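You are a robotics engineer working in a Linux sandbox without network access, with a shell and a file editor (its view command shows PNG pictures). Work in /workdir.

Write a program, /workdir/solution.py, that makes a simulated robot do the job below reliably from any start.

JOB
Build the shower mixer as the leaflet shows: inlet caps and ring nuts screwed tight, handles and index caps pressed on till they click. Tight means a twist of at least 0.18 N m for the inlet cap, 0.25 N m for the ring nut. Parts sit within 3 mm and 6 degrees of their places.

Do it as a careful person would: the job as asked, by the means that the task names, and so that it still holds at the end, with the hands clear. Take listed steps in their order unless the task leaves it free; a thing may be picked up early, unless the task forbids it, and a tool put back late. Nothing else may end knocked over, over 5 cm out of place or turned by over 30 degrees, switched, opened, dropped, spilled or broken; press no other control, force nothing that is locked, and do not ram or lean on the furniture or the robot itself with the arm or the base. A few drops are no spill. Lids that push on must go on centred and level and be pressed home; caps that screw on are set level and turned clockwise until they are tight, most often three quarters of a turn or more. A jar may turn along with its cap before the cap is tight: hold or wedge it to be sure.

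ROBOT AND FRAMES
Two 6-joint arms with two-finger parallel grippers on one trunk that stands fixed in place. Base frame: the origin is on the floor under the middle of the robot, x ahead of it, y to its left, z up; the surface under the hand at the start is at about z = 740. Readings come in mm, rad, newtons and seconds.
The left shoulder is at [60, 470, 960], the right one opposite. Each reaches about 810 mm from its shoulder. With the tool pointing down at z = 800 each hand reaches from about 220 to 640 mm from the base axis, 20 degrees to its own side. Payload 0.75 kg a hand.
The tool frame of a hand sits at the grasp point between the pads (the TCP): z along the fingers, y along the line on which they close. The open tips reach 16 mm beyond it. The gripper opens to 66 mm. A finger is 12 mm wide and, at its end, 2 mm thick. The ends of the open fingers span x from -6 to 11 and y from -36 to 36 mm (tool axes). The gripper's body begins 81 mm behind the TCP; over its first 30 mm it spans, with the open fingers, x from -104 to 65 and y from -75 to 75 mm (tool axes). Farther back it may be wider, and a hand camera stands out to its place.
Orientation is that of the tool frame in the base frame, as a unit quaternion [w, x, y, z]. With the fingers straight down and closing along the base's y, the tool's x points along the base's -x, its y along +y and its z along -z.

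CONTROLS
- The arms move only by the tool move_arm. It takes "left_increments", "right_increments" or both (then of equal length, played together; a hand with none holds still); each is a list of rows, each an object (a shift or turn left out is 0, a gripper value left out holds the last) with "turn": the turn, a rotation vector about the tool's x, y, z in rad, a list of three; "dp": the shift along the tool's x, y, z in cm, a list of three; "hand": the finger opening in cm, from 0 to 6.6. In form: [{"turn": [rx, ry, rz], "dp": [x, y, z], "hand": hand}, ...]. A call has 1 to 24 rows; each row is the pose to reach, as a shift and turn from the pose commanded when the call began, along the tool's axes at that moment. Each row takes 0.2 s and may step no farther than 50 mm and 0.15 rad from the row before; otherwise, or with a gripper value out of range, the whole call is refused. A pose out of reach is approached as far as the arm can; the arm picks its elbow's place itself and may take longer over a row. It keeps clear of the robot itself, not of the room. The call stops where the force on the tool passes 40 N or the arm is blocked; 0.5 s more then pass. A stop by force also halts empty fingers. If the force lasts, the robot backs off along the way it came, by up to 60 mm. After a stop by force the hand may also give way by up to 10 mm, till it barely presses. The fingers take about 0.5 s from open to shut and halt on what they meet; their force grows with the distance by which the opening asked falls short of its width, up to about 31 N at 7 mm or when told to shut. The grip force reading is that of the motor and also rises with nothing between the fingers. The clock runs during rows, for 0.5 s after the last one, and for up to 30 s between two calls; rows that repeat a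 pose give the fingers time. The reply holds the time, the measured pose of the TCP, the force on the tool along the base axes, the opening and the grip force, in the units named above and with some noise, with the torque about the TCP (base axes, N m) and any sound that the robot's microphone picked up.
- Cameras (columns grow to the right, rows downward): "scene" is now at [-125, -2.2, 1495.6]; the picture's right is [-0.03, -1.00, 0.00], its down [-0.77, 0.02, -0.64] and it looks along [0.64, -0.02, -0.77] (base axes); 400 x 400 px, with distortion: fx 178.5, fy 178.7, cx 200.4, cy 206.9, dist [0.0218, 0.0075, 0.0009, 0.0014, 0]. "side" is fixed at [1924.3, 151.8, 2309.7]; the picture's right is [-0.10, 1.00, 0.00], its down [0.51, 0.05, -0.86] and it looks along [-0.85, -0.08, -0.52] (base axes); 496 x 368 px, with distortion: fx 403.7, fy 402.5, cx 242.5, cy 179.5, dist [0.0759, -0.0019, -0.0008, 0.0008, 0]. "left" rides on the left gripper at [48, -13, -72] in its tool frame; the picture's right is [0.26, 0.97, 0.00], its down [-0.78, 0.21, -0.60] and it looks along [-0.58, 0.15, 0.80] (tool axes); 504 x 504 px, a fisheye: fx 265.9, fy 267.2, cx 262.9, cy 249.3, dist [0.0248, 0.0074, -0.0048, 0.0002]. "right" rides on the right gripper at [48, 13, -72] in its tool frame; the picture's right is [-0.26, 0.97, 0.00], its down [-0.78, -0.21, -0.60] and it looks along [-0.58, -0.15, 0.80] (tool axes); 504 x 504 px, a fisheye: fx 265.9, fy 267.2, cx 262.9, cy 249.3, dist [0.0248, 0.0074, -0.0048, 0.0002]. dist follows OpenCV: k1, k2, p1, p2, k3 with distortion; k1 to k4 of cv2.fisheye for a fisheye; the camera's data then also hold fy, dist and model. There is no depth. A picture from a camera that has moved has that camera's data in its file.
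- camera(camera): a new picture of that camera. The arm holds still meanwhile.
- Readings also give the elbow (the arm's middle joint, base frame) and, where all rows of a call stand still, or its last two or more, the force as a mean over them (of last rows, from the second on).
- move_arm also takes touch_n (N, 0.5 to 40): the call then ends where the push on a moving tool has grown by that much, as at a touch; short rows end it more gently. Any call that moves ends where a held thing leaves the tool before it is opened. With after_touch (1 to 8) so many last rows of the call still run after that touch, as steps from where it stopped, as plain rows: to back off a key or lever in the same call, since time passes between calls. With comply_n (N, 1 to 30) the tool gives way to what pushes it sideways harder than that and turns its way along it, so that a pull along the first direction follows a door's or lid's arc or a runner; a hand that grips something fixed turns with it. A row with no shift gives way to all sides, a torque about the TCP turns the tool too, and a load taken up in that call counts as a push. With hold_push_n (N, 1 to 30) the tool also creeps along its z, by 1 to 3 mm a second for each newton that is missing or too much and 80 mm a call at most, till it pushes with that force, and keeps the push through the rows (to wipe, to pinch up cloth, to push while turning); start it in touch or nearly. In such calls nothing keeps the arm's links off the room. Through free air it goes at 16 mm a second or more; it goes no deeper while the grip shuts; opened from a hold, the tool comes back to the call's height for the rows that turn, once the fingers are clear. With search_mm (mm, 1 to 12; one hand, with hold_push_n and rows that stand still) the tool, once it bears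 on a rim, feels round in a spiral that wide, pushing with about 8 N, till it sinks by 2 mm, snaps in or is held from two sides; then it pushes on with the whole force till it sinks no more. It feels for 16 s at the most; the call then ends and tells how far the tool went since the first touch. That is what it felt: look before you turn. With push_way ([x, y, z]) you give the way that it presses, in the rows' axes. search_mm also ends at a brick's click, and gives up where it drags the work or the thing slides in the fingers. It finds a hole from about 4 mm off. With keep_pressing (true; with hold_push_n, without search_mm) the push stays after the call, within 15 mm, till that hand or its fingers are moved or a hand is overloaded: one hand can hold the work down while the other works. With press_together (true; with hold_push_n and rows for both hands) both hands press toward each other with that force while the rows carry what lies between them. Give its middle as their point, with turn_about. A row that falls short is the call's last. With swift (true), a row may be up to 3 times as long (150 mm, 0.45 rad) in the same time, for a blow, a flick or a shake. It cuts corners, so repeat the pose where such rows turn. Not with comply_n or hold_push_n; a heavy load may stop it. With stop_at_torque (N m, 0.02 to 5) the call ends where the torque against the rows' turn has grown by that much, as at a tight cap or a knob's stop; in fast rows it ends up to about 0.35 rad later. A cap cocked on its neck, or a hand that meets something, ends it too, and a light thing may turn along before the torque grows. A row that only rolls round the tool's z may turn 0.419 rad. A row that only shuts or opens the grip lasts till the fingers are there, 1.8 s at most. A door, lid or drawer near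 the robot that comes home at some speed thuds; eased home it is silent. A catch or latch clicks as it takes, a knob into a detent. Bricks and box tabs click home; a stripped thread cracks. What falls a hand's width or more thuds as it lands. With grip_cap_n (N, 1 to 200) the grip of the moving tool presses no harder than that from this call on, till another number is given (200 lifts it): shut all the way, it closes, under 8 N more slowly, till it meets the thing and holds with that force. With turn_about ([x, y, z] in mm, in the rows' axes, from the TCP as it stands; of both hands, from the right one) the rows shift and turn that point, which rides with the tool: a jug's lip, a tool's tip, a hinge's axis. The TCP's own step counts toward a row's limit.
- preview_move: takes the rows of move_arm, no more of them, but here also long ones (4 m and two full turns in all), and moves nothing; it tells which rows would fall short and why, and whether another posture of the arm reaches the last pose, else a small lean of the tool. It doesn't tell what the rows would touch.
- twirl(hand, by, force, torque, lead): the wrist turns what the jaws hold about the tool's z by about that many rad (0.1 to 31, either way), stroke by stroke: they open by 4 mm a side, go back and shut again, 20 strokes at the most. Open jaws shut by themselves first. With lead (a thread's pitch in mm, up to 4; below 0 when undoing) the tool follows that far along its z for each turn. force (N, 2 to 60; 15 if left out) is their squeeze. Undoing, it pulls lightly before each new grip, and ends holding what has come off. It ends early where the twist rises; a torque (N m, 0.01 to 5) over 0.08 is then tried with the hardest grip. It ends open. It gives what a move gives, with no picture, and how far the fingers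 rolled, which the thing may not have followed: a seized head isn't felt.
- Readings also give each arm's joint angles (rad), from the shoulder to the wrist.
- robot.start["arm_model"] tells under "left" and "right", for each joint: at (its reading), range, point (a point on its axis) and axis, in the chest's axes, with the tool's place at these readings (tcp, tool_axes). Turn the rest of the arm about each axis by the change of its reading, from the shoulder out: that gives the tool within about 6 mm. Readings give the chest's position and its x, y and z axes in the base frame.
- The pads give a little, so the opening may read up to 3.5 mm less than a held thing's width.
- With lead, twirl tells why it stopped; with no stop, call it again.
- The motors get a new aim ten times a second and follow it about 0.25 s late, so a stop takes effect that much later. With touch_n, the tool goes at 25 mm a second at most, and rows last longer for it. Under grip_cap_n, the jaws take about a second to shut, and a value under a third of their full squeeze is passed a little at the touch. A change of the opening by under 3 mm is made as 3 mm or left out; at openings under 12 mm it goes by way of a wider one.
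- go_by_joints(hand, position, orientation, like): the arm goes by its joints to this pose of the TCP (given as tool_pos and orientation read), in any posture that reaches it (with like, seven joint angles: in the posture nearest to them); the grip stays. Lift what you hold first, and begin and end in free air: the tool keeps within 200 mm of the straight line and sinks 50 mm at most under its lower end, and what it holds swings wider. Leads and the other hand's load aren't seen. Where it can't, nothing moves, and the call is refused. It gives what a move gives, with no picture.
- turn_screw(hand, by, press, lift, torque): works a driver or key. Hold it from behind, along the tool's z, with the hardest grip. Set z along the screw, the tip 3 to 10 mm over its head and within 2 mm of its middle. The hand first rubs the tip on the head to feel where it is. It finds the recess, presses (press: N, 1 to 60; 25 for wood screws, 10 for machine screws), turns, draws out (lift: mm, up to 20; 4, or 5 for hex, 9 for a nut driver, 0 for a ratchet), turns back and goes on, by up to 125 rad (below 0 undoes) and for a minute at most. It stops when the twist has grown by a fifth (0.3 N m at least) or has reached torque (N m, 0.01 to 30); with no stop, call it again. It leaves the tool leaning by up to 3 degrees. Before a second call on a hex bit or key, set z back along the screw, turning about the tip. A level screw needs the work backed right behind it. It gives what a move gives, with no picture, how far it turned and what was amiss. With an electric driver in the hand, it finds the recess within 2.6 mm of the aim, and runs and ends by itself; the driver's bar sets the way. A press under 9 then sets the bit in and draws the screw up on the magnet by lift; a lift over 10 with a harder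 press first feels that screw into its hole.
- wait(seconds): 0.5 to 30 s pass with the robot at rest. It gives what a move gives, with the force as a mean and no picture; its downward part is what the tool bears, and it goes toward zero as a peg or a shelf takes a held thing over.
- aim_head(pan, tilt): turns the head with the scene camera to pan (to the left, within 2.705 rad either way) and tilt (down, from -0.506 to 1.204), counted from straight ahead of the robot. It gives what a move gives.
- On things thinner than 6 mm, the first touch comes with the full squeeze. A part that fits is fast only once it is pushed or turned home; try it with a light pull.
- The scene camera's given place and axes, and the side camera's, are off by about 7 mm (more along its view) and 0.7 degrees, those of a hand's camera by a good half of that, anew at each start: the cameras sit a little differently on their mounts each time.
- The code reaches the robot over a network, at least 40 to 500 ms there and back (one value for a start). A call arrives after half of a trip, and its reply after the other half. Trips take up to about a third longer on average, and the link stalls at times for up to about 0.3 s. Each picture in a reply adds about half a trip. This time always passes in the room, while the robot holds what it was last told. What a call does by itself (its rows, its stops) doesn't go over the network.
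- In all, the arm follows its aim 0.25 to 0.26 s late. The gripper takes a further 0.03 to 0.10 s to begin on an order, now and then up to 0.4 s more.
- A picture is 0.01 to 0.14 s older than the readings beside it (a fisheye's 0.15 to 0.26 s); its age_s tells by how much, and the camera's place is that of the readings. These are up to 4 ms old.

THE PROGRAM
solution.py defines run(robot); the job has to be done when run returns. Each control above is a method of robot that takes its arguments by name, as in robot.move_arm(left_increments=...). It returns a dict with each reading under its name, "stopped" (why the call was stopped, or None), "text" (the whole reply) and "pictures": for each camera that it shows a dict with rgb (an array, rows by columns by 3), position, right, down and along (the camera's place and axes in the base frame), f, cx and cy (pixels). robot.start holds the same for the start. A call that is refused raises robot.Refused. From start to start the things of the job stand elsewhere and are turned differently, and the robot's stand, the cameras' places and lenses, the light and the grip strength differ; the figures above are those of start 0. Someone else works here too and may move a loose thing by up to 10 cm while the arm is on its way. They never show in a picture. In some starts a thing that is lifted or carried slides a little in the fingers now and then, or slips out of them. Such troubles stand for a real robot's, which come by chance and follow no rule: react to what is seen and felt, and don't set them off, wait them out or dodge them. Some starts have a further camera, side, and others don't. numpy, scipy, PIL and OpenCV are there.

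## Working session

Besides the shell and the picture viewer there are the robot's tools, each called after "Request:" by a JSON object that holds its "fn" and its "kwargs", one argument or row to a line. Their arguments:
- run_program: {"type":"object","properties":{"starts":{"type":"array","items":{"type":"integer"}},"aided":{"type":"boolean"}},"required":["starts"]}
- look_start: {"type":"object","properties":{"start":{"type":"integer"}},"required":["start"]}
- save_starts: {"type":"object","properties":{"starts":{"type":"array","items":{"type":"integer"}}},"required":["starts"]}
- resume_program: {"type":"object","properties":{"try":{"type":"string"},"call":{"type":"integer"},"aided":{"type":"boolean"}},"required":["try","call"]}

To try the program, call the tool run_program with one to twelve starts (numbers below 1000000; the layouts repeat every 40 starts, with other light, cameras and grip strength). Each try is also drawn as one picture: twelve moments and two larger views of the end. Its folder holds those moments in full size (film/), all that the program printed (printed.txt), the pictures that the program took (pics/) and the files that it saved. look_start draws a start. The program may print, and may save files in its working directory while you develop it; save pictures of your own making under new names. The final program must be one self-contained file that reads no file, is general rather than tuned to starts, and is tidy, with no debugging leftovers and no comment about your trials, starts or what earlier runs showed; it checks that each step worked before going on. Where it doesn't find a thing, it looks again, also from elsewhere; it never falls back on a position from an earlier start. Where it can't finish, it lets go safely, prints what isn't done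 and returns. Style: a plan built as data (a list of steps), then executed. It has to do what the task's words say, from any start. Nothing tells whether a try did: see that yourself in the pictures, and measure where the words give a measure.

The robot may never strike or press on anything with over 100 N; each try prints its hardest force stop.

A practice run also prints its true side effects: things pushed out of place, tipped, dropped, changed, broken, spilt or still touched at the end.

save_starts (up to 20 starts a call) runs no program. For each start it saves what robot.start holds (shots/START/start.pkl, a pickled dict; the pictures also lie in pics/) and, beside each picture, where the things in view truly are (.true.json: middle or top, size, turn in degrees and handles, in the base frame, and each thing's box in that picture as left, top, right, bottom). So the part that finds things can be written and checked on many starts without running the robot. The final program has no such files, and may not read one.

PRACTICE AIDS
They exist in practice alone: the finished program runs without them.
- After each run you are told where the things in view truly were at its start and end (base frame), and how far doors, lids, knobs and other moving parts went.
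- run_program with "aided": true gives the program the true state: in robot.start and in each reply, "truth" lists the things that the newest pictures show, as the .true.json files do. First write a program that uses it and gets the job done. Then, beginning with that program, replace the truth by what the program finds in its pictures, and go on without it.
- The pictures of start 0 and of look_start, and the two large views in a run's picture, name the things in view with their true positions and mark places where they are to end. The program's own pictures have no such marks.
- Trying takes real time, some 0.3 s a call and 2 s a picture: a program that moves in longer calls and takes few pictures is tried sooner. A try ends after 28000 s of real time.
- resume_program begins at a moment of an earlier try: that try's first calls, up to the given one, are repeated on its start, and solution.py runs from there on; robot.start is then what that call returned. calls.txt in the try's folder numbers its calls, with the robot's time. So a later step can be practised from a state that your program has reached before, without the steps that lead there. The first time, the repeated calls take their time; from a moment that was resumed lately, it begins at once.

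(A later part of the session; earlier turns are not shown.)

```bash
cd /workdir && mkdir -p dev && cat > dev/summ.py <<'E'
import json,glob,pickle,numpy as np
for s in range(40):
    T={}
    for f in glob.glob(f'shots/{s}/pics/*.true.json'):
        for t in json.load(open(f))['things']:
            T[(t['name'],tuple(t['centre']))]=t
    d=pickle.load(open(f'shots/{s}/start.pkl','rb'))
    print('==',s,len(T),d['left_tool_pos'],d['right_tool_pos'],d['head pan, tilt'],d['chest position'],d['chest axes'][0],d['pictures']['scene']['position'])
    if s<12:
      for k in sorted(T):
        t=T[k];print('   ',t['name'],t['centre'],t['size'],t['yaw'],t['tilt'],t['foot_top_z'])
    else:
      for k in sorted(T):
        t=T[k]
        if t['name'] in('mixer body','cover plate','red cartridge'):print('   ',t['name'],t['centre'],t['size'],t['yaw'],t['tilt'],t['foot_top_z'])
E
python3 dev/summ.py | cut -c1-170 | head -210
```

```text
== 0 16 [329.1, 131.4, 988.5] [367.2, -200.6, 1046.0] [-0.026, 0.874] [-0.1, -0.2, 960.1] [1.0, 0.0004, 0.0] [-125.    -2.2 1495.6]
    blue cartridge [510.0, 342.0, 774.0] [21.0, 21.0, 61.0] -180.0 0 [744.0, 805.0]
    blue handle [447.0, -307.0, 759.0] [40.0, 40.0, 31.0] -100.0 0 [744.0, 775.0]
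    blue index cap [410.0, -359.0, 749.0] [24.0, 24.0, 11.0] -100.0 0 [744.0, 755.0]
    chrome sleeve [516.0, -362.0, 762.0] [50.0, 50.0, 36.0] -100.0 0 [744.0, 780.0]
    chrome sleeve [545.0, -200.0, 762.0] [50.0, 50.0, 36.0] -100.0 0 [744.0, 780.0]
    cover plate [612.0, -295.0, 749.0] [152.0, 58.0, 10.0] -100.0 0 [744.0, 754.0]
    inlet cap [451.0, 257.0, 754.0] [28.0, 28.0, 21.0] -93.0 0 [744.0, 765.0]
    inlet cap [454.0, 319.0, 754.0] [28.0, 28.0, 21.0] -93.0 0 [744.0, 765.0]
    mesh strainer [457.0, 374.0, 755.0] [13.0, 13.0, 22.0] -93.0 0 [744.0, 766.0]
    mesh strainer [460.0, 429.0, 755.0] [13.0, 13.0, 22.0] -93.0 0 [744.0, 766.0]
    mixer body [488.0, 41.0, 769.0] [176.0, 154.0, 58.0] -54.0 0 [740.0, 798.0]
    red cartridge [560.0, 350.0, 774.0] [25.0, 25.0, 61.0] -161.0 0 [744.0, 805.0]
    red handle [462.0, -228.0, 759.0] [40.0, 40.0, 31.0] -100.0 0 [744.0, 775.0]
    red index cap [444.0, -166.0, 749.0] [24.0, 24.0, 11.0] -100.0 0 [744.0, 755.0]
    ring nut [613.0, 290.0, 752.0] [39.0, 39.0, 16.0] -93.0 0 [744.0, 760.0]
    ring nut [618.0, 380.0, 752.0] [39.0, 39.0, 16.0] -93.0 0 [744.0, 760.0]
== 1 16 [387.7, 157.0, 963.5] [308.0, -174.3, 1089.9] [0.138, 0.962] [-0.0, 0.1, 960.0] [1.0, 0.0, 0.0] [-131.    10.5 1488.8]
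    blue cartridge [543.0, 304.0, 774.0] [21.0, 21.0, 61.0] 70.0 0 [744.0, 805.0]
    blue handle [476.0, -299.0, 759.0] [40.0, 40.0, 31.0] -89.0 0 [744.0, 775.0]
    blue index cap [449.0, -358.0, 749.0] [24.0, 24.0, 11.0] -89.0 0 [744.0, 755.0]
    chrome sleeve [551.0, -176.0, 762.0] [50.0, 50.0, 36.0] -89.0 0 [744.0, 780.0]
    chrome sleeve [554.0, -340.0, 762.0] [50.0, 50.0, 36.0] -89.0 0 [744.0, 780.0]
    cover plate [635.0, -257.0, 749.0] [152.0, 58.0, 10.0] -89.0 0 [744.0, 754.0]
    inlet cap [462.0, 311.0, 754.0] [28.0, 28.0, 21.0] -89.0 0 [744.0, 765.0]
    inlet cap [464.0, 249.0, 754.0] [28.0, 28.0, 21.0] -89.0 0 [744.0, 765.0]
    mesh strainer [460.0, 421.0, 755.0] [13.0, 13.0, 22.0] -89.0 0 [744.0, 766.0]
    mesh strainer [461.0, 366.0, 755.0] [13.0, 13.0, 22.0] -89.0 0 [744.0, 766.0]
    mixer body [455.0, 31.0, 769.0] [176.0, 154.0, 58.0] 68.0 0 [740.0, 798.0]
    red cartridge [534.0, 349.0, 774.0] [25.0, 25.0, 61.0] -138.0 0 [744.0, 805.0]
    red handle [475.0, -219.0, 759.0] [40.0, 40.0, 31.0] -89.0 0 [744.0, 775.0]
    red index cap [446.0, -162.0, 749.0] [24.0, 24.0, 11.0] -89.0 0 [744.0, 755.0]
    ring nut [621.0, 385.0, 752.0] [39.0, 39.0, 16.0] -89.0 0 [744.0, 760.0]
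    ring nut [623.0, 295.0, 752.0] [39.0, 39.0, 16.0] -89.0 0 [744.0, 760.0]
== 2 16 [274.7, 92.9, 1084.6] [345.7, -235.9, 1015.2] [0.023, 1.052] [-0.2, 0.0, 960.2] [1.0, 0.0004, 0.0] [-136.7    1.5 1482.1]
    blue cartridge [571.0, 224.0, 774.0] [21.0, 21.0, 61.0] 37.0 0 [744.0, 805.0]
    blue handle [449.0, -341.0, 759.0] [40.0, 40.0, 31.0] -92.0 0 [744.0, 775.0]
    blue index cap [420.0, -398.0, 749.0] [24.0, 24.0, 11.0] -92.0 0 [744.0, 755.0]
    chrome sleeve [525.0, -385.0, 762.0] [50.0, 50.0, 36.0] -92.0 0 [744.0, 780.0]
    chrome sleeve [530.0, -221.0, 762.0] [50.0, 50.0, 36.0] -92.0 0 [744.0, 780.0]
    cover plate [610.0, -306.0, 749.0] [152.0, 58.0, 10.0] -92.0 0 [744.0, 754.0]
    inlet cap [465.0, 193.0, 754.0] [28.0, 28.0, 21.0] -90.0 0 [744.0, 765.0]
    inlet cap [465.0, 255.0, 754.0] [28.0, 28.0, 21.0] -90.0 0 [744.0, 765.0]
    mesh strainer [465.0, 310.0, 755.0] [13.0, 13.0, 22.0] -90.0 0 [744.0, 766.0]
    mixer body [538.0, -12.0, 769.0] [176.0, 154.0, 58.0] -123.0 0 [740.0, 798.0]
    red cartridge [529.0, 321.0, 774.0] [25.0, 25.0, 61.0] 142.0 0 [744.0, 805.0]
    red handle [452.0, -261.0, 759.0] [40.0, 40.0, 31.0] -92.0 0 [744.0, 775.0]
    red index cap [425.0, -202.0, 749.0] [24.0, 24.0, 11.0] -92.0 0 [744.0, 755.0]
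    ring nut [625.0, 235.0, 752.0] [39.0, 39.0, 16.0] -90.0 0 [744.0, 760.0]
    ring nut [625.0, 325.0, 752.0] [39.0, 39.0, 16.0] -90.0 0 [744.0, 760.0]
    trim tray [523.0, -303.0, 746.0] [260.0, 270.0, 13.0] -92.0 0 [740.0, 753.0]
== 3 16 [275.7, 90.8, 1064.8] [305.0, -180.6, 1071.5] [-0.073, 0.89] [0.1, -0.1, 960.0] [1.0, 0.0, 0.0] [-126.    -6.  1494.4]
    blue cartridge [511.0, 240.0, 774.0] [21.0, 21.0, 61.0] 160.0 0 [744.0, 805.0]
    blue handle [452.0, -347.0, 759.0] [40.0, 40.0, 31.0] -94.0 0 [744.0, 775.0]
    blue index cap [420.0, -403.0, 749.0] [24.0, 24.0, 11.0] -94.0 0 [744.0, 755.0]
    chrome sleeve [526.0, -393.0, 762.0] [50.0, 50.0, 36.0] -94.0 0 [744.0, 780.0]
    chrome sleeve [536.0, -230.0, 762.0] [50.0, 50.0, 36.0] -94.0 0 [744.0, 780.0]
    cover plate [614.0, -317.0, 749.0] [152.0, 58.0, 10.0] -94.0 0 [744.0, 754.0]
    inlet cap [465.0, 193.0, 754.0] [28.0, 28.0, 21.0] -90.0 0 [744.0, 765.0]
    inlet cap [465.0, 255.0, 754.0] [28.0, 28.0, 21.0] -90.0 0 [744.0, 765.0]
    mesh strainer [465.0, 310.0, 755.0] [13.0, 13.0, 22.0] -90.0 0 [744.0, 766.0]
    mesh strainer [465.0, 365.0, 755.0] [13.0, 13.0, 22.0] -90.0 0 [744.0, 766.0]
    mixer body [565.0, -39.0, 769.0] [176.0, 154.0, 58.0] 154.0 0 [740.0, 798.0]
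    red cartridge [539.0, 284.0, 774.0] [25.0, 25.0, 61.0] 75.0 0 [744.0, 805.0]
    red handle [457.0, -267.0, 759.0] [40.0, 40.0, 31.0] -94.0 0 [744.0, 775.0]
    red index cap [432.0, -207.0, 749.0] [24.0, 24.0, 11.0] -94.0 0 [744.0, 755.0]
    ring nut [625.0, 235.0, 752.0] [39.0, 39.0, 16.0] -90.0 0 [744.0, 760.0]
    ring nut [625.0, 325.0, 752.0] [39.0, 39.0, 16.0] -90.0 0 [744.0, 760.0]
== 4 16 [330.4, 128.3, 1055.8] [325.1, -140.7, 1060.8] [0.037, 0.696] [-0.0, -0.1, 960.0] [1.0, 0.0, 0.0] [-115.8    3.4 1511.1]
    blue cartridge [534.0, 373.0, 774.0] [21.0, 21.0, 61.0] -35.0 0 [744.0, 805.0]
    blue handle [472.0, -333.0, 759.0] [40.0, 40.0, 31.0] -87.0 0 [744.0, 775.0]
    blue index cap [448.0, -393.0, 749.0] [24.0, 24.0, 11.0] -87.0 0 [744.0, 755.0]
    chrome sleeve [542.0, -207.0, 762.0] [50.0, 50.0, 36.0] -87.0 0 [744.0, 780.0]
    chrome sleeve [551.0, -371.0, 762.0] [50.0, 50.0, 36.0] -87.0 0 [744.0, 780.0]
    cover plate [630.0, -284.0, 749.0] [152.0, 58.0, 10.0] -87.0 0 [744.0, 754.0]
    inlet cap [465.0, 242.0, 754.0] [28.0, 28.0, 21.0] -90.0 0 [744.0, 765.0]
    inlet cap [466.0, 304.0, 754.0] [28.0, 28.0, 21.0] -90.0 0 [744.0, 765.0]
    mesh strainer [466.0, 359.0, 755.0] [13.0, 13.0, 22.0] -90.0 0 [744.0, 766.0]
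    mesh strainer [466.0, 414.0, 755.0] [13.0, 13.0, 22.0] -90.0 0 [744.0, 766.0]
    mixer body [494.0, 4.0, 769.0] [176.0, 154.0, 58.0] -2.0 0 [740.0, 798.0]
    red cartridge [567.0, 327.0, 774.0] [25.0, 25.0, 61.0] -44.0 0 [744.0, 805.0]
    red handle [468.0, -253.0, 759.0] [40.0, 40.0, 31.0] -87.0 0 [744.0, 775.0]
    red index cap [436.0, -197.0, 749.0] [24.0, 24.0, 11.0] -87.0 0 [744.0, 755.0]
    ring nut [626.0, 284.0, 752.0] [39.0, 39.0, 16.0] -90.0 0 [744.0, 760.0]
    ring nut [626.0, 374.0, 752.0] [39.0, 39.0, 16.0] -90.0 0 [744.0, 760.0]
== 5 16 [323.6, 143.3, 1012.0] [323.9, -142.9, 1004.5] [-0.038, 0.77] [0.0, 0.1, 959.9] [1.0, 0.0, 0.0] [-119.2   -3.3 1504.7]
    blue cartridge [526.0, 324.0, 774.0] [21.0, 21.0, 61.0] -85.0 0 [744.0, 805.0]
    blue handle [450.0, -289.0, 759.0] [40.0, 40.0, 31.0] -94.0 0 [744.0, 775.0]
    blue index cap [418.0, -345.0, 749.0] [24.0, 24.0, 11.0] -94.0 0 [744.0, 755.0]
    chrome sleeve [524.0, -337.0, 762.0] [50.0, 50.0, 36.0] -94.0 0 [744.0, 780.0]
    chrome sleeve [536.0, -173.0, 762.0] [50.0, 50.0, 36.0] -94.0 0 [744.0, 780.0]
    cover plate [613.0, -261.0, 749.0] [152.0, 58.0, 10.0] -94.0 0 [744.0, 754.0]
    inlet cap [455.0, 240.0, 754.0] [28.0, 28.0, 21.0] -91.0 0 [744.0, 765.0]
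    inlet cap [456.0, 302.0, 754.0] [28.0, 28.0, 21.0] -91.0 0 [744.0, 765.0]
    mesh strainer [457.0, 357.0, 755.0] [13.0, 13.0, 22.0] -91.0 0 [744.0, 766.0]
    mixer body [562.0, 49.0, 769.0] [176.0, 154.0, 58.0] -102.0 0 [740.0, 798.0]
    red cartridge [521.0, 370.0, 774.0] [25.0, 25.0, 61.0] -64.0 0 [744.0, 805.0]
    red handle [456.0, -210.0, 759.0] [40.0, 40.0, 31.0] -94.0 0 [744.0, 775.0]
    red index cap [433.0, -150.0, 749.0] [24.0, 24.0, 11.0] -94.0 0 [744.0, 755.0]
    ring nut [616.0, 280.0, 752.0] [39.0, 39.0, 16.0] -91.0 0 [744.0, 760.0]
    ring nut [617.0, 370.0, 752.0] [39.0, 39.0, 16.0] -91.0 0 [744.0, 760.0]
    trim tray [525.0, -255.0, 746.0] [260.0, 270.0, 13.0] -94.0 0 [740.0, 753.0]
== 6 16 [390.3, 149.5, 963.6] [354.0, -222.7, 1075.4] [0.086, 1.059] [0.1, 0.2, 960.1] [1.0, 0.0, 0.0] [-137.4    6.  1481.7]
    blue cartridge [507.0, 275.0, 774.0] [21.0, 21.0, 61.0] -174.0 0 [744.0, 805.0]
    blue handle [455.0, -305.0, 759.0] [40.0, 40.0, 31.0] -94.0 0 [744.0, 775.0]
    blue index cap [423.0, -360.0, 749.0] [24.0, 24.0, 11.0] -94.0 0 [744.0, 755.0]
    chrome sleeve [529.0, -352.0, 762.0] [50.0, 50.0, 36.0] -94.0 0 [744.0, 780.0]
    chrome sleeve [541.0, -189.0, 762.0] [50.0, 50.0, 36.0] -94.0 0 [744.0, 780.0]
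    cover plate [618.0, -276.0, 749.0] [152.0, 58.0, 10.0] -94.0 0 [744.0, 754.0]
    inlet cap [465.0, 243.0, 754.0] [28.0, 28.0, 21.0] -90.0 0 [744.0, 765.0]
    inlet cap [465.0, 305.0, 754.0] [28.0, 28.0, 21.0] -90.0 0 [744.0, 765.0]
    mesh strainer [465.0, 360.0, 755.0] [13.0, 13.0, 22.0] -90.0 0 [744.0, 766.0]
    mesh strainer [465.0, 415.0, 755.0] [13.0, 13.0, 22.0] -90.0 0 [744.0, 766.0]
    mixer body [558.0, 3.0, 769.0] [176.0, 154.0, 58.0] -82.0 0 [740.0, 798.0]
    red cartridge [524.0, 336.0, 774.0] [25.0, 25.0, 61.0] 39.0 0 [744.0, 805.0]
    red handle [461.0, -225.0, 759.0] [40.0, 40.0, 31.0] -94.0 0 [744.0, 775.0]
    red index cap [437.0, -165.0, 749.0] [24.0, 24.0, 11.0] -94.0 0 [744.0, 755.0]
    ring nut [625.0, 285.0, 752.0] [39.0, 39.0, 16.0] -90.0 0 [744.0, 760.0]
    ring nut [625.0, 375.0, 752.0] [39.0, 39.0, 16.0] -90.0 0 [744.0, 760.0]
== 7 16 [377.2, 181.3, 991.3] [325.6, -139.5, 1026.5] [0.063, 0.909] [-0.1, 0.0, 960.0] [1.0, 0.0, 0.0] [-127.1    5.1 1492.9]
    blue cartridge [548.0, 284.0, 774.0] [21.0, 21.0, 61.0] 178.0 0 [744.0, 805.0]
    blue handle [470.0, -286.0, 759.0] [40.0, 40.0, 31.0] -92.0 0 [744.0, 775.0]
    blue index cap [440.0, -343.0, 749.0] [24.0, 24.0, 11.0] -92.0 0 [744.0, 755.0]
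    chrome sleeve [545.0, -331.0, 762.0] [50.0, 50.0, 36.0] -92.0 0 [744.0, 780.0]
    chrome sleeve [551.0, -167.0, 762.0] [50.0, 50.0, 36.0] -92.0 0 [744.0, 780.0]
    cover plate [631.0, -251.0, 749.0] [152.0, 58.0, 10.0] -92.0 0 [744.0, 754.0]
    inlet cap [458.0, 253.0, 754.0] [28.0, 28.0, 21.0] -90.0 0 [744.0, 765.0]
    inlet cap [459.0, 315.0, 754.0] [28.0, 28.0, 21.0] -90.0 0 [744.0, 765.0]
    mesh strainer [459.0, 370.0, 755.0] [13.0, 13.0, 22.0] -90.0 0 [744.0, 766.0]
    mesh strainer [459.0, 425.0, 755.0] [13.0, 13.0, 22.0] -90.0 0 [744.0, 766.0]
    mixer body [568.0, 65.0, 769.0] [176.0, 154.0, 58.0] 18.0 0 [740.0, 798.0]
    red cartridge [567.0, 384.0, 774.0] [25.0, 25.0, 61.0] -19.0 0 [744.0, 805.0]
    red handle [472.0, -206.0, 759.0] [40.0, 40.0, 31.0] -92.0 0 [744.0, 775.0]
    red index cap [446.0, -148.0, 749.0] [24.0, 24.0, 11.0] -92.0 0 [744.0, 755.0]
    ring nut [619.0, 294.0, 752.0] [39.0, 39.0, 16.0] -90.0 0 [744.0, 760.0]
    ring nut [619.0, 384.0, 752.0] [39.0, 39.0, 16.0] -90.0 0 [744.0, 760.0]
== 8 16 [346.6, 75.6, 1026.7] [437.5, -328.7, 998.8] [-0.08, 0.838] [0.0, 0.1, 960.1] [1.0, 0.0, 0.0] [-123.    -6.9 1498.7]
    blue cartridge [556.0, 248.0, 774.0] [21.0, 21.0, 61.0] -2.0 0 [744.0, 805.0]
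    blue handle [463.0, -391.0, 759.0] [40.0, 40.0, 31.0] -93.0 0 [744.0, 775.0]
    blue index cap [432.0, -447.0, 749.0] [24.0, 24.0, 11.0] -93.0 0 [744.0, 755.0]
    cartridge tray [545.0, 245.0, 746.0] [260.0, 270.0, 13.0] -89.0 0 [740.0, 753.0]
    chrome sleeve [537.0, -437.0, 762.0] [50.0, 50.0, 36.0] -93.0 0 [744.0, 780.0]
    chrome sleeve [547.0, -273.0, 762.0] [50.0, 50.0, 36.0] -93.0 0 [744.0, 780.0]
    cover plate [625.0, -360.0, 749.0] [152.0, 58.0, 10.0] -93.0 0 [744.0, 754.0]
    inlet cap [460.0, 219.0, 754.0] [28.0, 28.0, 21.0] -89.0 0 [744.0, 765.0]
    inlet cap [461.0, 157.0, 754.0] [28.0, 28.0, 21.0] -89.0 0 [744.0, 765.0]
    mixer body [553.0, -66.0, 769.0] [176.0, 154.0, 58.0] 138.0 0 [740.0, 798.0]
    red cartridge [496.0, 285.0, 774.0] [25.0, 25.0, 61.0] -133.0 0 [744.0, 805.0]
    red handle [468.0, -311.0, 759.0] [40.0, 40.0, 31.0] -93.0 0 [744.0, 775.0]
    red index cap [443.0, -251.0, 749.0] [24.0, 24.0, 11.0] -93.0 0 [744.0, 755.0]
    ring nut [619.0, 292.0, 752.0] [39.0, 39.0, 16.0] -89.0 0 [744.0, 760.0]
    ring nut [621.0, 202.0, 752.0] [39.0, 39.0, 16.0] -89.0 0 [744.0, 760.0]
    trim tray [537.0, -355.0, 746.0] [260.0, 270.0, 13.0] -93.0 0 [740.0, 753.0]
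== 9 16 [375.6, 184.5, 1013.1] [331.9, -123.1, 1056.6] [0.038, 0.892] [0.0, 0.0, 960.0] [1.0, 0.0004, 0.0] [-125.9    3.  1494.4]
    blue cartridge [554.0, 362.0, 774.0] [21.0, 21.0, 61.0] 6.0 0 [744.0, 805.0]
    blue handle [524.0, -270.0, 759.0] [40.0, 40.0, 31.0] -88.0 0 [744.0, 775.0]
    blue index cap [497.0, -329.0, 749.0] [24.0, 24.0, 11.0] -88.0 0 [744.0, 755.0]
    chrome sleeve [597.0, -146.0, 762.0] [50.0, 50.0, 36.0] -88.0 0 [744.0, 780.0]
    chrome sleeve [602.0, -310.0, 762.0] [50.0, 50.0, 36.0] -88.0 0 [744.0, 780.0]
    cover plate [682.0, -225.0, 749.0] [152.0, 58.0, 10.0] -88.0 0 [744.0, 754.0]
    inlet cap [487.0, 290.0, 754.0] [28.0, 28.0, 21.0] -97.0 0 [744.0, 765.0]
    inlet cap [494.0, 351.0, 754.0] [28.0, 28.0, 21.0] -97.0 0 [744.0, 765.0]
    mesh strainer [500.0, 406.0, 755.0] [13.0, 13.0, 22.0] -97.0 0 [744.0, 766.0]
    mesh strainer [507.0, 461.0, 755.0] [13.0, 13.0, 22.0] -97.0 0 [744.0, 766.0]
    mixer body [545.0, 89.0, 769.0] [176.0, 154.0, 58.0] -101.0 0 [740.0, 798.0]
    red cartridge [603.0, 373.0, 774.0] [25.0, 25.0, 61.0] -54.0 0 [744.0, 805.0]
    red handle [521.0, -190.0, 759.0] [40.0, 40.0, 31.0] -88.0 0 [744.0, 775.0]
    red index cap [491.0, -133.0, 749.0] [24.0, 24.0, 11.0] -88.0 0 [744.0, 755.0]
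    ring nut [651.0, 313.0, 752.0] [39.0, 39.0, 16.0] -97.0 0 [744.0, 760.0]
    ring nut [661.0, 402.0, 752.0] [39.0, 39.0, 16.0] -97.0 0 [744.0, 760.0]
== 10 16 [328.9, 133.2, 1014.5] [328.0, -132.8, 999.8] [0.003, 0.885] [-0.1, -0.1, 960.0] [1.0, 0.0, 0.0] [-1.2550e+02  2.0000e-01  1.4948e+03]
    blue cartridge [554.0, 281.0, 774.0] [21.0, 21.0, 61.0] -109.0 0 [744.0, 805.0]
    blue handle [460.0, -313.0, 759.0] [40.0, 40.0, 31.0] -90.0 0 [744.0, 775.0]
    blue index cap [432.0, -371.0, 749.0] [24.0, 24.0, 11.0] -90.0 0 [744.0, 755.0]
    chrome sleeve [536.0, -190.0, 762.0] [50.0, 50.0, 36.0] -90.0 0 [744.0, 780.0]
    chrome sleeve [537.0, -354.0, 762.0] [50.0, 50.0, 36.0] -90.0 0 [744.0, 780.0]
    cover plate [619.0, -272.0, 749.0] [152.0, 58.0, 10.0] -90.0 0 [744.0, 754.0]
    inlet cap [452.0, 249.0, 754.0] [28.0, 28.0, 21.0] -94.0 0 [744.0, 765.0]
    inlet cap [456.0, 311.0, 754.0] [28.0, 28.0, 21.0] -94.0 0 [744.0, 765.0]
    mesh strainer [460.0, 366.0, 755.0] [13.0, 13.0, 22.0] -94.0 0 [744.0, 766.0]
    mesh strainer [464.0, 421.0, 755.0] [13.0, 13.0, 22.0] -94.0 0 [744.0, 766.0]
    mixer body [565.0, 70.0, 769.0] [176.0, 154.0, 58.0] 10.0 0 [740.0, 798.0]
    red cartridge [513.0, 358.0, 774.0] [25.0, 25.0, 61.0] 79.0 0 [744.0, 805.0]
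    red handle [459.0, -233.0, 759.0] [40.0, 40.0, 31.0] -90.0 0 [744.0, 775.0]
    red index cap [431.0, -175.0, 749.0] [24.0, 24.0, 11.0] -90.0 0 [744.0, 755.0]
    ring nut [614.0, 280.0, 752.0] [39.0, 39.0, 16.0] -94.0 0 [744.0, 760.0]
    ring nut [621.0, 370.0, 752.0] [39.0, 39.0, 16.0] -94.0 0 [744.0, 760.0]
== 11 16 [316.4, 159.6, 1056.0] [320.2, -151.7, 1016.5] [0.042, 0.813] [-0.2, 0.0, 960.1] [1.0, 0.0, 0.0] [-121.5    3.7 1500.8]
    blue cartridge [563.0, 321.0, 774.0] [21.0, 21.0, 61.0] -112.0 0 [744.0, 805.0]
    blue handle [518.0, -256.0, 759.0] [40.0, 40.0, 31.0] -82.0 0 [744.0, 775.0]
    blue index cap [499.0, -317.0, 749.0] [24.0, 24.0, 11.0] -82.0 0 [744.0, 755.0]
    chrome sleeve [577.0, -124.0, 762.0] [50.0, 50.0, 36.0] -82.0 0 [744.0, 780.0]
    chrome sleeve [600.0, -287.0, 762.0] [50.0, 50.0, 36.0] -82.0 0 [744.0, 780.0]
    cover plate [671.0, -194.0, 749.0] [152.0, 58.0, 10.0] -82.0 0 [744.0, 754.0]
    inlet cap [515.0, 293.0, 754.0] [28.0, 28.0, 21.0] -90.0 0 [744.0, 765.0]
    inlet cap [515.0, 355.0, 754.0] [28.0, 28.0, 21.0] -90.0 0 [744.0, 765.0]
    mesh strainer [515.0, 410.0, 755.0] [13.0, 13.0, 22.0] -90.0 0 [744.0, 766.0]
    mesh strainer [515.0, 465.0, 755.0] [13.0, 13.0, 22.0] -90.0 0 [744.0, 766.0]
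    mixer body [549.0, 86.0, 769.0] [176.0, 154.0, 58.0] 50.0 0 [740.0, 798.0]
    red cartridge [575.0, 398.0, 774.0] [25.0, 25.0, 61.0] -38.0 0 [744.0, 805.0]
    red handle [507.0, -177.0, 759.0] [40.0, 40.0, 31.0] -82.0 0 [744.0, 775.0]
    red index cap [471.0, -123.0, 749.0] [24.0, 24.0, 11.0] -82.0 0 [744.0, 755.0]
    ring nut [675.0, 335.0, 752.0] [39.0, 39.0, 16.0] -90.0 0 [744.0, 760.0]
    ring nut [675.0, 425.0, 752.0] [39.0, 39.0, 16.0] -90.0 0 [744.0, 760.0]
== 12 16 [280.8, 72.6, 1059.5] [313.5, -165.1, 1058.1] [0.016, 0.782] [0.1, 0.1, 960.0] [1.0, 0.0, 0.0] [-1.1970e+02  1.4000e+00  1.5035e+03]
    cover plate [630.0, -303.0, 749.0] [152.0, 58.0, 10.0] -90.0 0 [744.0, 754.0]
    mixer body [487.0, -1.0, 769.0] [176.0, 154.0, 58.0] 111.0 0 [740.0, 798.0]
    red cartridge [502.0, 232.0, 774.0] [25.0, 25.0, 61.0] 180.0 0 [744.0, 805.0]
== 13 16 [341.4, 92.1, 987.4] [324.7, -141.5, 1006.3] [0.002, 0.911] [-0.0, 0.0, 959.9] [1.0, 0.0, 0.0] [-1.2700e+02  1.0000e-01  1.4928e+03]
    cover plate [620.0, -288.0, 749.0] [152.0, 58.0, 10.0] -95.0 0 [744.0, 754.0]
```

```bash
cd /workdir && cat > dev/mont.py <<'E'
import sys,cv2,numpy as np
def mont(files,out,cols,scale=1.0,crop=None):
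    ims=[]
    for f in files:
        im=cv2.imread(f) if isinstance(f,str) else f
        if crop: im=im[crop[1]:crop[3],crop[0]:crop[2]]
        im=cv2.resize(im,None,fx=scale,fy=scale,interpolation=cv2.INTER_CUBIC if scale>1 else cv2.INTER_AREA)
        ims.append(im)
    h=max(i.shape[0] for i in ims);w=max(i.shape[1] for i in ims)
    rows=(len(ims)+cols-1)//cols
    M=np.zeros((rows*h,cols*w,3),np.uint8)
    for k,i in enumerate(ims):
        M[k//cols*h:k//cols*h+i.shape[0],k%cols*w:k%cols*w+i.shape[1]]=i
    cv2.imwrite(out,M)
if __name__=='__main__':
    mont(sys.argv[4:],sys.argv[1],int(sys.argv[2]),float(sys.argv[3]))
E
python3 -c "
import sys;sys.path.insert(0,'dev')
from mont import mont
mont([f'shots/{s}/pics/000_scene.png' for s in range(12)],'dev/m.png',3,2.0,(50,90,350,270))"
```

```text
(no output)
```

View /workdir/dev/m.png

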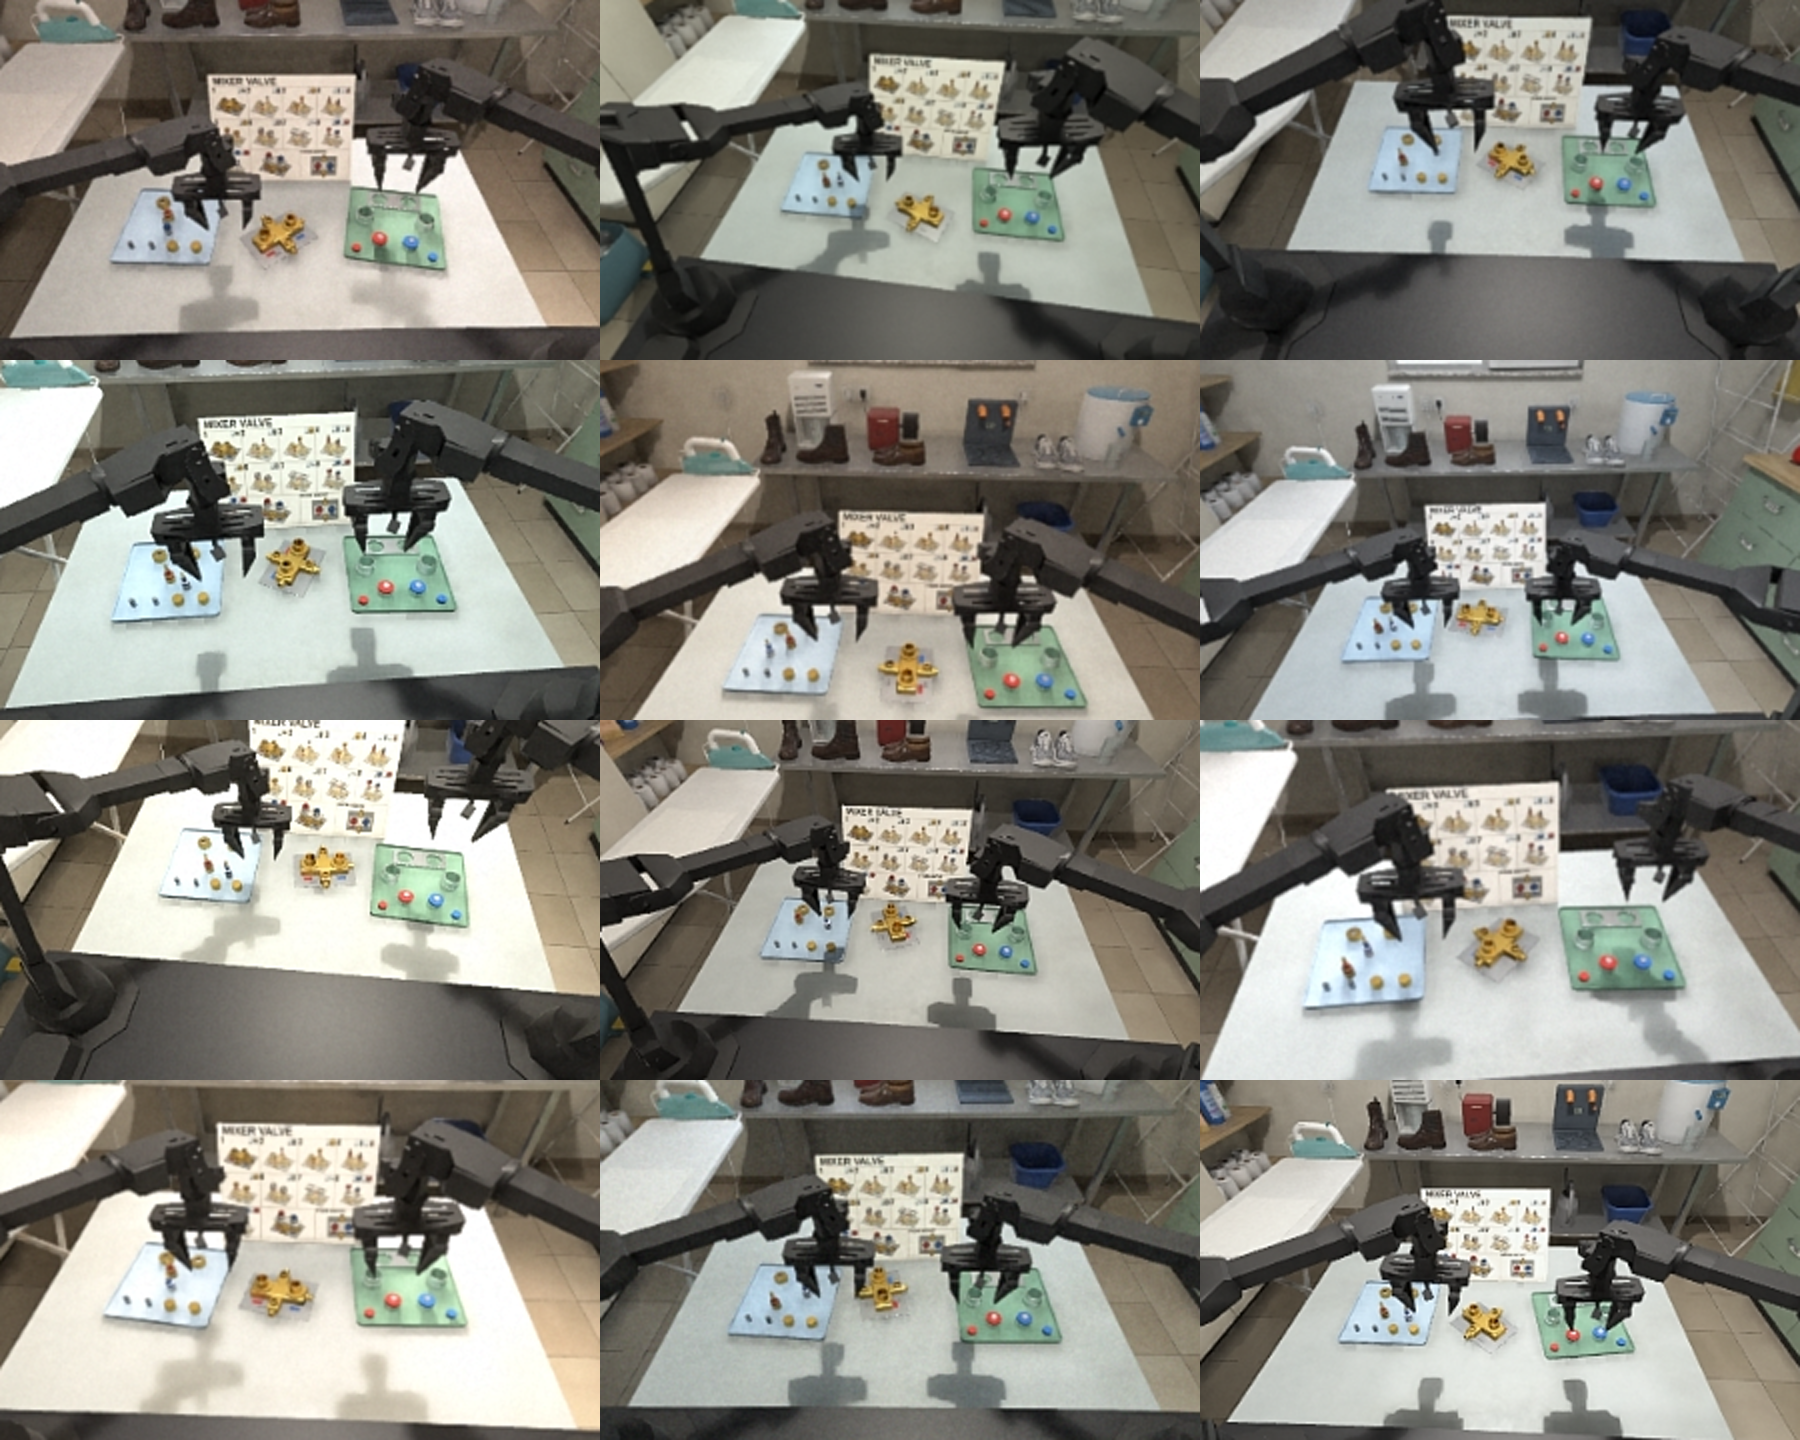

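```bash
cd /workdir && cat > dev/summ.py <<'E'
import json,glob,pickle,numpy as np
names=set()
for s in range(40):
    T={}
    for f in glob.glob(f'shots/{s}/pics/*.true.json'):
        for t in json.load(open(f))['things']:
            T[(t['name'],tuple(t['centre']))]=t; names.add((t['name'],tuple(t['size'])))
    d=pickle.load(open(f'shots/{s}/start.pkl','rb'))
    g=lambda n:[(int(t['centre'][0]),int(t['centre'][1]),int(t['yaw'])) for k,t in sorted(T.items()) if t['name']==n]
    print(s,'body',g('mixer body'),'plate',g('cover plate'),'nut',g('ring nut'),'rc',g('red cartridge'),'bc',g('blue cartridge'),[t['foot_top_z'][0] for t in T.values() if t['name']=='mixer body'],d['pictures']['left']['f'],d['pictures']['left']['rgb'].shape[0])
print(names)
E
python3 dev/summ.py; cat runs/002_start1/pics/000_left.json; ls runs runs/*
```

```text
0 body [(488, 41, -54)] plate [(612, -295, -100)] nut [(613, 290, -93), (618, 380, -93)] rc [(560, 350, -161)] bc [(510, 342, -180)] [740.0] 265.9 504
1 body [(455, 31, 68)] plate [(635, -257, -89)] nut [(621, 385, -89), (623, 295, -89)] rc [(534, 349, -138)] bc [(543, 304, 70)] [740.0] 265.9 504
2 body [(538, -12, -123)] plate [(610, -306, -92)] nut [(625, 235, -90), (625, 325, -90)] rc [(529, 321, 142)] bc [(571, 224, 37)] [740.0] 265.9 504
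3 body [(565, -39, 154)] plate [(614, -317, -94)] nut [(625, 235, -90), (625, 325, -90)] rc [(539, 284, 75)] bc [(511, 240, 160)] [740.0] 265.9 504
4 body [(494, 4, -2)] plate [(630, -284, -87)] nut [(626, 284, -90), (626, 374, -90)] rc [(567, 327, -44)] bc [(534, 373, -35)] [740.0] 265.9 504
5 body [(562, 49, -102)] plate [(613, -261, -94)] nut [(616, 280, -91), (617, 370, -91)] rc [(521, 370, -64)] bc [(526, 324, -85)] [740.0] 265.9 504
6 body [(558, 3, -82)] plate [(618, -276, -94)] nut [(625, 285, -90), (625, 375, -90)] rc [(524, 336, 39)] bc [(507, 275, -174)] [740.0] 265.9 504
7 body [(568, 65, 18)] plate [(631, -251, -92)] nut [(619, 294, -90), (619, 384, -90)] rc [(567, 384, -19)] bc [(548, 284, 178)] [740.0] 265.9 504
8 body [(553, -66, 138)] plate [(625, -360, -93)] nut [(619, 292, -89), (621, 202, -89)] rc [(496, 285, -133)] bc [(556, 248, -2)] [740.0] 265.9 504
9 body [(545, 89, -101)] plate [(682, -225, -88)] nut [(651, 313, -97), (661, 402, -97)] rc [(603, 373, -54)] bc [(554, 362, 6)] [740.0] 265.9 504
10 body [(565, 70, 10)] plate [(619, -272, -90)] nut [(614, 280, -94), (621, 370, -94)] rc [(513, 358, 79)] bc [(554, 281, -109)] [740.0] 265.9 504
11 body [(549, 86, 50)] plate [(671, -194, -82)] nut [(675, 335, -90), (675, 425, -90)] rc [(575, 398, -38)] bc [(563, 321, -112)] [740.0] 265.9 504
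12 body [(487, -1, 111)] plate [(630, -303, -90)] nut [(615, 232, -94), (621, 322, -94)] rc [(502, 232, 180)] bc [(559, 241, -3)] [740.0] 265.9 504
13 body [(553, 9, 87)] plate [(620, -288, -95)] nut [(608, 266, -94), (615, 356, -94)] rc [(535, 362, -94)] bc [(542, 310, -147)] [740.0] 265.9 504
14 body [(502, 30, 100)] plate [(626, -277, -92)] nut [(613, 260, -92), (616, 350, -92)] rc [(536, 353, -92)] bc [(565, 306, 154)] [740.0] 265.9 504
15 body [(550, 60, -165)] plate [(614, -250, -84)] nut [(625, 285, -90), (625, 375, -90)] rc [(559, 366, -70)] bc [(545, 285, -90)] [740.0] 265.9 504
16 body [(607, 110, -32)] plate [(671, -228, -97)] nut [(664, 327, -94), (670, 417, -94)] rc [(620, 398, 149)] bc [(574, 385, -9)] [740.0] 265.9 504
17 body [(534, -2, 145)] plate [(637, -278, -92)] nut [(612, 286, -94), (619, 376, -94)] rc [(502, 359, 139)] bc [(553, 342, -18)] [740.0] 265.9 504
18 body [(555, -29, 156)] plate [(615, -381, -88)] nut [(616, 189, -90), (616, 279, -90)] rc [(558, 215, -86)] bc [(501, 205, 16)] [740.0] 265.9 504
19 body [(497, 76, -21)] plate [(629, -254, -89)] nut [(625, 285, -90), (625, 375, -90)] rc [(545, 375, -90)] bc [(536, 300, 61)] [740.0] 265.9 504
20 body [(534, 40, 96)] plate [(620, -298, -98)] nut [(625, 285, -90), (625, 375, -90)] rc [(528, 357, -22)] bc [(575, 284, -131)] [740.0] 265.9 504
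21 body [(545, -35, 30)] plate [(688, -336, -90)] nut [(669, 311, -90), (670, 221, -90)] rc [(589, 310, -90)] bc [(551, 238, 23)] [740.0] 265.9 504
22 body [(469, 40, -30)] plate [(617, -268, -100)] nut [(616, 385, -89), (617, 295, -89)] rc [(509, 289, -84)] bc [(550, 332, 40)] [740.0] 265.9 504
23 body [(545, 27, 35)] plate [(632, -272, -93)] nut [(625, 285, -90), (625, 375, -90)] rc [(499, 366, 78)] bc [(530, 311, 68)] [740.0] 265.9 504
24 body [(565, 1, -48)] plate [(633, -289, -92)] nut [(624, 357, -89), (625, 267, -89)] rc [(515, 308, -104)] bc [(547, 354, -23)] [740.0] 265.9 504
25 body [(553, 84, -99)] plate [(632, -231, -91)] nut [(625, 335, -90), (625, 425, -90)] rc [(565, 418, -54)] bc [(522, 434, 92)] [740.0] 265.9 504
26 body [(502, -37, 26)] plate [(671, -313, -96)] nut [(675, 241, -90), (675, 331, -90)] rc [(550, 328, -78)] bc [(597, 298, -173)] [740.0] 265.9 504
27 body [(594, 56, 8)] plate [(663, -225, -99)] nut [(675, 335, -90), (675, 425, -90)] rc [(626, 428, -113)] bc [(563, 401, 98)] [740.0] 265.9 504
28 body [(460, 72, -167)] plate [(616, -194, -79)] nut [(612, 346, -94), (619, 436, -94)] rc [(531, 410, 3)] bc [(555, 355, -157)] [740.0] 265.9 504
29 body [(506, -46, 167)] plate [(680, -308, -87)] nut [(675, 235, -90), (675, 325, -90)] rc [(616, 283, 31)] bc [(552, 309, -92)] [740.0] 265.9 504
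30 body [(561, 26, 78)] plate [(628, -296, -94)] nut [(625, 285, -90), (625, 375, -90)] rc [(503, 367, -15)] bc [(550, 389, -145)] [740.0] 265.9 504
31 body [(558, 105, 79)] plate [(613, -185, -93)] nut [(620, 376, -90), (620, 466, -90)] rc [(540, 466, -90)] bc [(499, 472, -113)] [740.0] 265.9 504
32 body [(576, 49, -14)] plate [(639, -271, -91)] nut [(619, 410, -90), (620, 320, -90)] rc [(566, 375, 127)] bc [(521, 366, -147)] [740.0] 265.9 504
33 body [(544, 19, 60)] plate [(610, -250, -88)] nut [(625, 285, -90), (625, 375, -90)] rc [(548, 352, 136)] bc [(564, 275, 25)] [740.0] 265.9 504
34 body [(458, 61, -85)] plate [(640, -252, -90)] nut [(615, 265, -91), (617, 355, -91)] rc [(560, 326, 4)] bc [(519, 318, 166)] [740.0] 265.9 504
35 body [(547, 2, 77)] plate [(629, -261, -86)] nut [(619, 271, -90), (620, 361, -90)] rc [(501, 368, -12)] bc [(507, 280, 175)] [740.0] 265.9 504
36 body [(508, 91, 138)] plate [(612, -242, -94)] nut [(625, 335, -90), (625, 425, -90)] rc [(531, 434, -70)] bc [(535, 361, 83)] [740.0] 265.9 504
37 body [(462, 77, -7)] plate [(613, -282, -94)] nut [(625, 364, -89), (626, 274, -89)] rc [(538, 326, -59)] bc [(563, 374, -169)] [740.0] 265.9 504
38 body [(571, 9, 7)] plate [(629, -263, -87)] nut [(615, 281, -92), (618, 371, -92)] rc [(548, 352, 142)] bc [(532, 303, -83)] [740.0] 265.9 504
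39 body [(513, 85, -138)] plate [(661, -226, -91)] nut [(653, 316, -97), (664, 405, -97)] rc [(558, 402, 156)] bc [(609, 367, 156)] [740.0] 265.9 504
{('ring nut', (39.0, 39.0, 16.0)), ('chrome sleeve', (50.0, 50.0, 36.0)), ('mesh strainer', (13.0, 13.0, 22.0)), ('blue index cap', (24.0, 24.0, 11.0)), ('blue cartridge', (21.0, 21.0, 61.0)), ('mixer body', (176.0, 154.0, 58.0)), ('red handle', (40.0, 40.0, 31.0)), ('trim tray', (260.0, 270.0, 13.0)), ('cover plate', (152.0, 58.0, 10.0)), ('red cartridge', (25.0, 25.0, 61.0)), ('red index cap', (24.0, 24.0, 11.0)), ('cartridge tray', (260.0, 270.0, 13.0)), ('inlet cap', (28.0, 28.0, 21.0)), ('blue handle', (40.0, 40.0, 31.0))}
{"position": [339.9, 143.9, 1035.8], "right": [-0.256, 0.9666, 0.0108], "down": [0.7804, 0.2001, 0.5925], "along": [0.5705, 0.1602, -0.8055], "f": 265.9, "cx": 262.9, "cy": 249.3, "fy": 267.2, "dist": [0.0248, 0.0074, -0.0048, 0.0002], "model": "fisheye", "age_s": 0.242}runs:
002_start1

runs/002_start1:
pics
```

```bash
cd /workdir && cat > dev/lib0.py <<'E'
import numpy as np, pickle, json
from scipy.spatial.transform import Rotation as Rot
def q2R(q): return Rot.from_quat([q[1],q[2],q[3],q[0]]).as_matrix()
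def R2q(R):
    x,y,z,w=Rot.from_matrix(R).as_quat(); return [w,x,y,z]
def Rz(a): return Rot.from_rotvec([0,0,a]).as_matrix()
def Ry(a): return Rot.from_rotvec([0,a,0]).as_matrix()
def Rx(a): return Rot.from_rotvec([a,0,0]).as_matrix()
DOWN=np.diag([-1.,1,-1])
LOG=[]
class Arm:
    def __init__(s,robot,side):
        s.r=robot;s.side=side;s.last=robot.start
        s.p=np.array(s.last[side+'_tool_pos']);s.R=q2R(s.last[side+'_orientation'])
    def pose(s): return np.array(s.last[s.side+'_tool_pos']),q2R(s.last[s.side+'_orientation'])
    def go(s,p,R=None,hand=None,step=30,astep=0.12,hold=0,**kw):
        p=np.array(p,float); R=s.R if R is None else R
        while True:
            dp=s.R.T@(p-s.p); rv=Rot.from_matrix(s.R.T@R).as_rotvec()
            n=max(1,int(np.ceil(max(np.linalg.norm(dp)/step,np.linalg.norm(rv)/astep))))
            m=min(n,24-hold)
            rows=[dict(dp=list(dp*(i+1)/n/10),turn=list(rv*(i+1)/n)) for i in range(m)]
            if hand is not None:
                for r in rows:r['hand']=hand/10
            rows+=[rows[-1]]*hold
            s.last=s.r.move_arm(**{s.side+'_increments':rows},**kw)
            s.p=s.p+s.R@dp*m/n; s.R=s.R@Rot.from_rotvec(rv*m/n).as_matrix()
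            if m==n or s.last['stopped']:break
        pm,Rm=s.pose()
        print(s.side,'go',p.round(1),'err',(pm-s.p).round(1),np.degrees(Rot.from_matrix(Rm@s.R.T).as_rotvec()).round(2),'F',s.last[s.side+'_force'],s.last['stopped'],'pics',list(s.last.get('pictures',{})),'t',s.last['clock'])
        return s.last
    def snap(s,tag='',cam=None):
        r=s.r.camera(camera=cam or s.side)
        LOG.append((tag,r)); return r
def dump(): pickle.dump(LOG,open('log.pkl','wb'))
E
cat dev/lib0.py > solution.py; cat >> solution.py <<'E'
def run(robot):
    L=Arm(robot,'left');R=Arm(robot,'right')
    T={}
    print(robot.start.keys())
    for t in robot.start.get('truth',[]): print(t)
    r=R.go([400,-300,1000],DOWN); print(r['text']); print(r.keys())
    for p,a in [([560,40,960],0.6),([640,100,980],0.7),([640,0,980],0.7),([640,100,900],0.7),([640,0,900],0.7),([640,-80,900],0.7),([640,-80,980],0.7)]:
        L.go(p,Ry(-a)@DOWN); r=L.snap('leaf')
    print(r['text']); print(r.keys())
    L.go([480,40,900],DOWN); L.snap('body')
    L.go([450,40,850],DOWN); L.snap('body')
    L.go([490,40,830],DOWN); L.snap('body')
    L.go([490,40,900],DOWN)
    for p in [[480,330,900],[430,290,830],[430,400,830],[510,345,850],[600,330,830]]:
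        L.go(p,DOWN); L.snap('tray')
    for p in [[480,-290,900],[420,-200,830],[420,-330,830],[520,-220,830],[590,-290,830]]:
        R.go(p,DOWN); R.snap('tray')
    dump()
E
```

```text
(no output)
```

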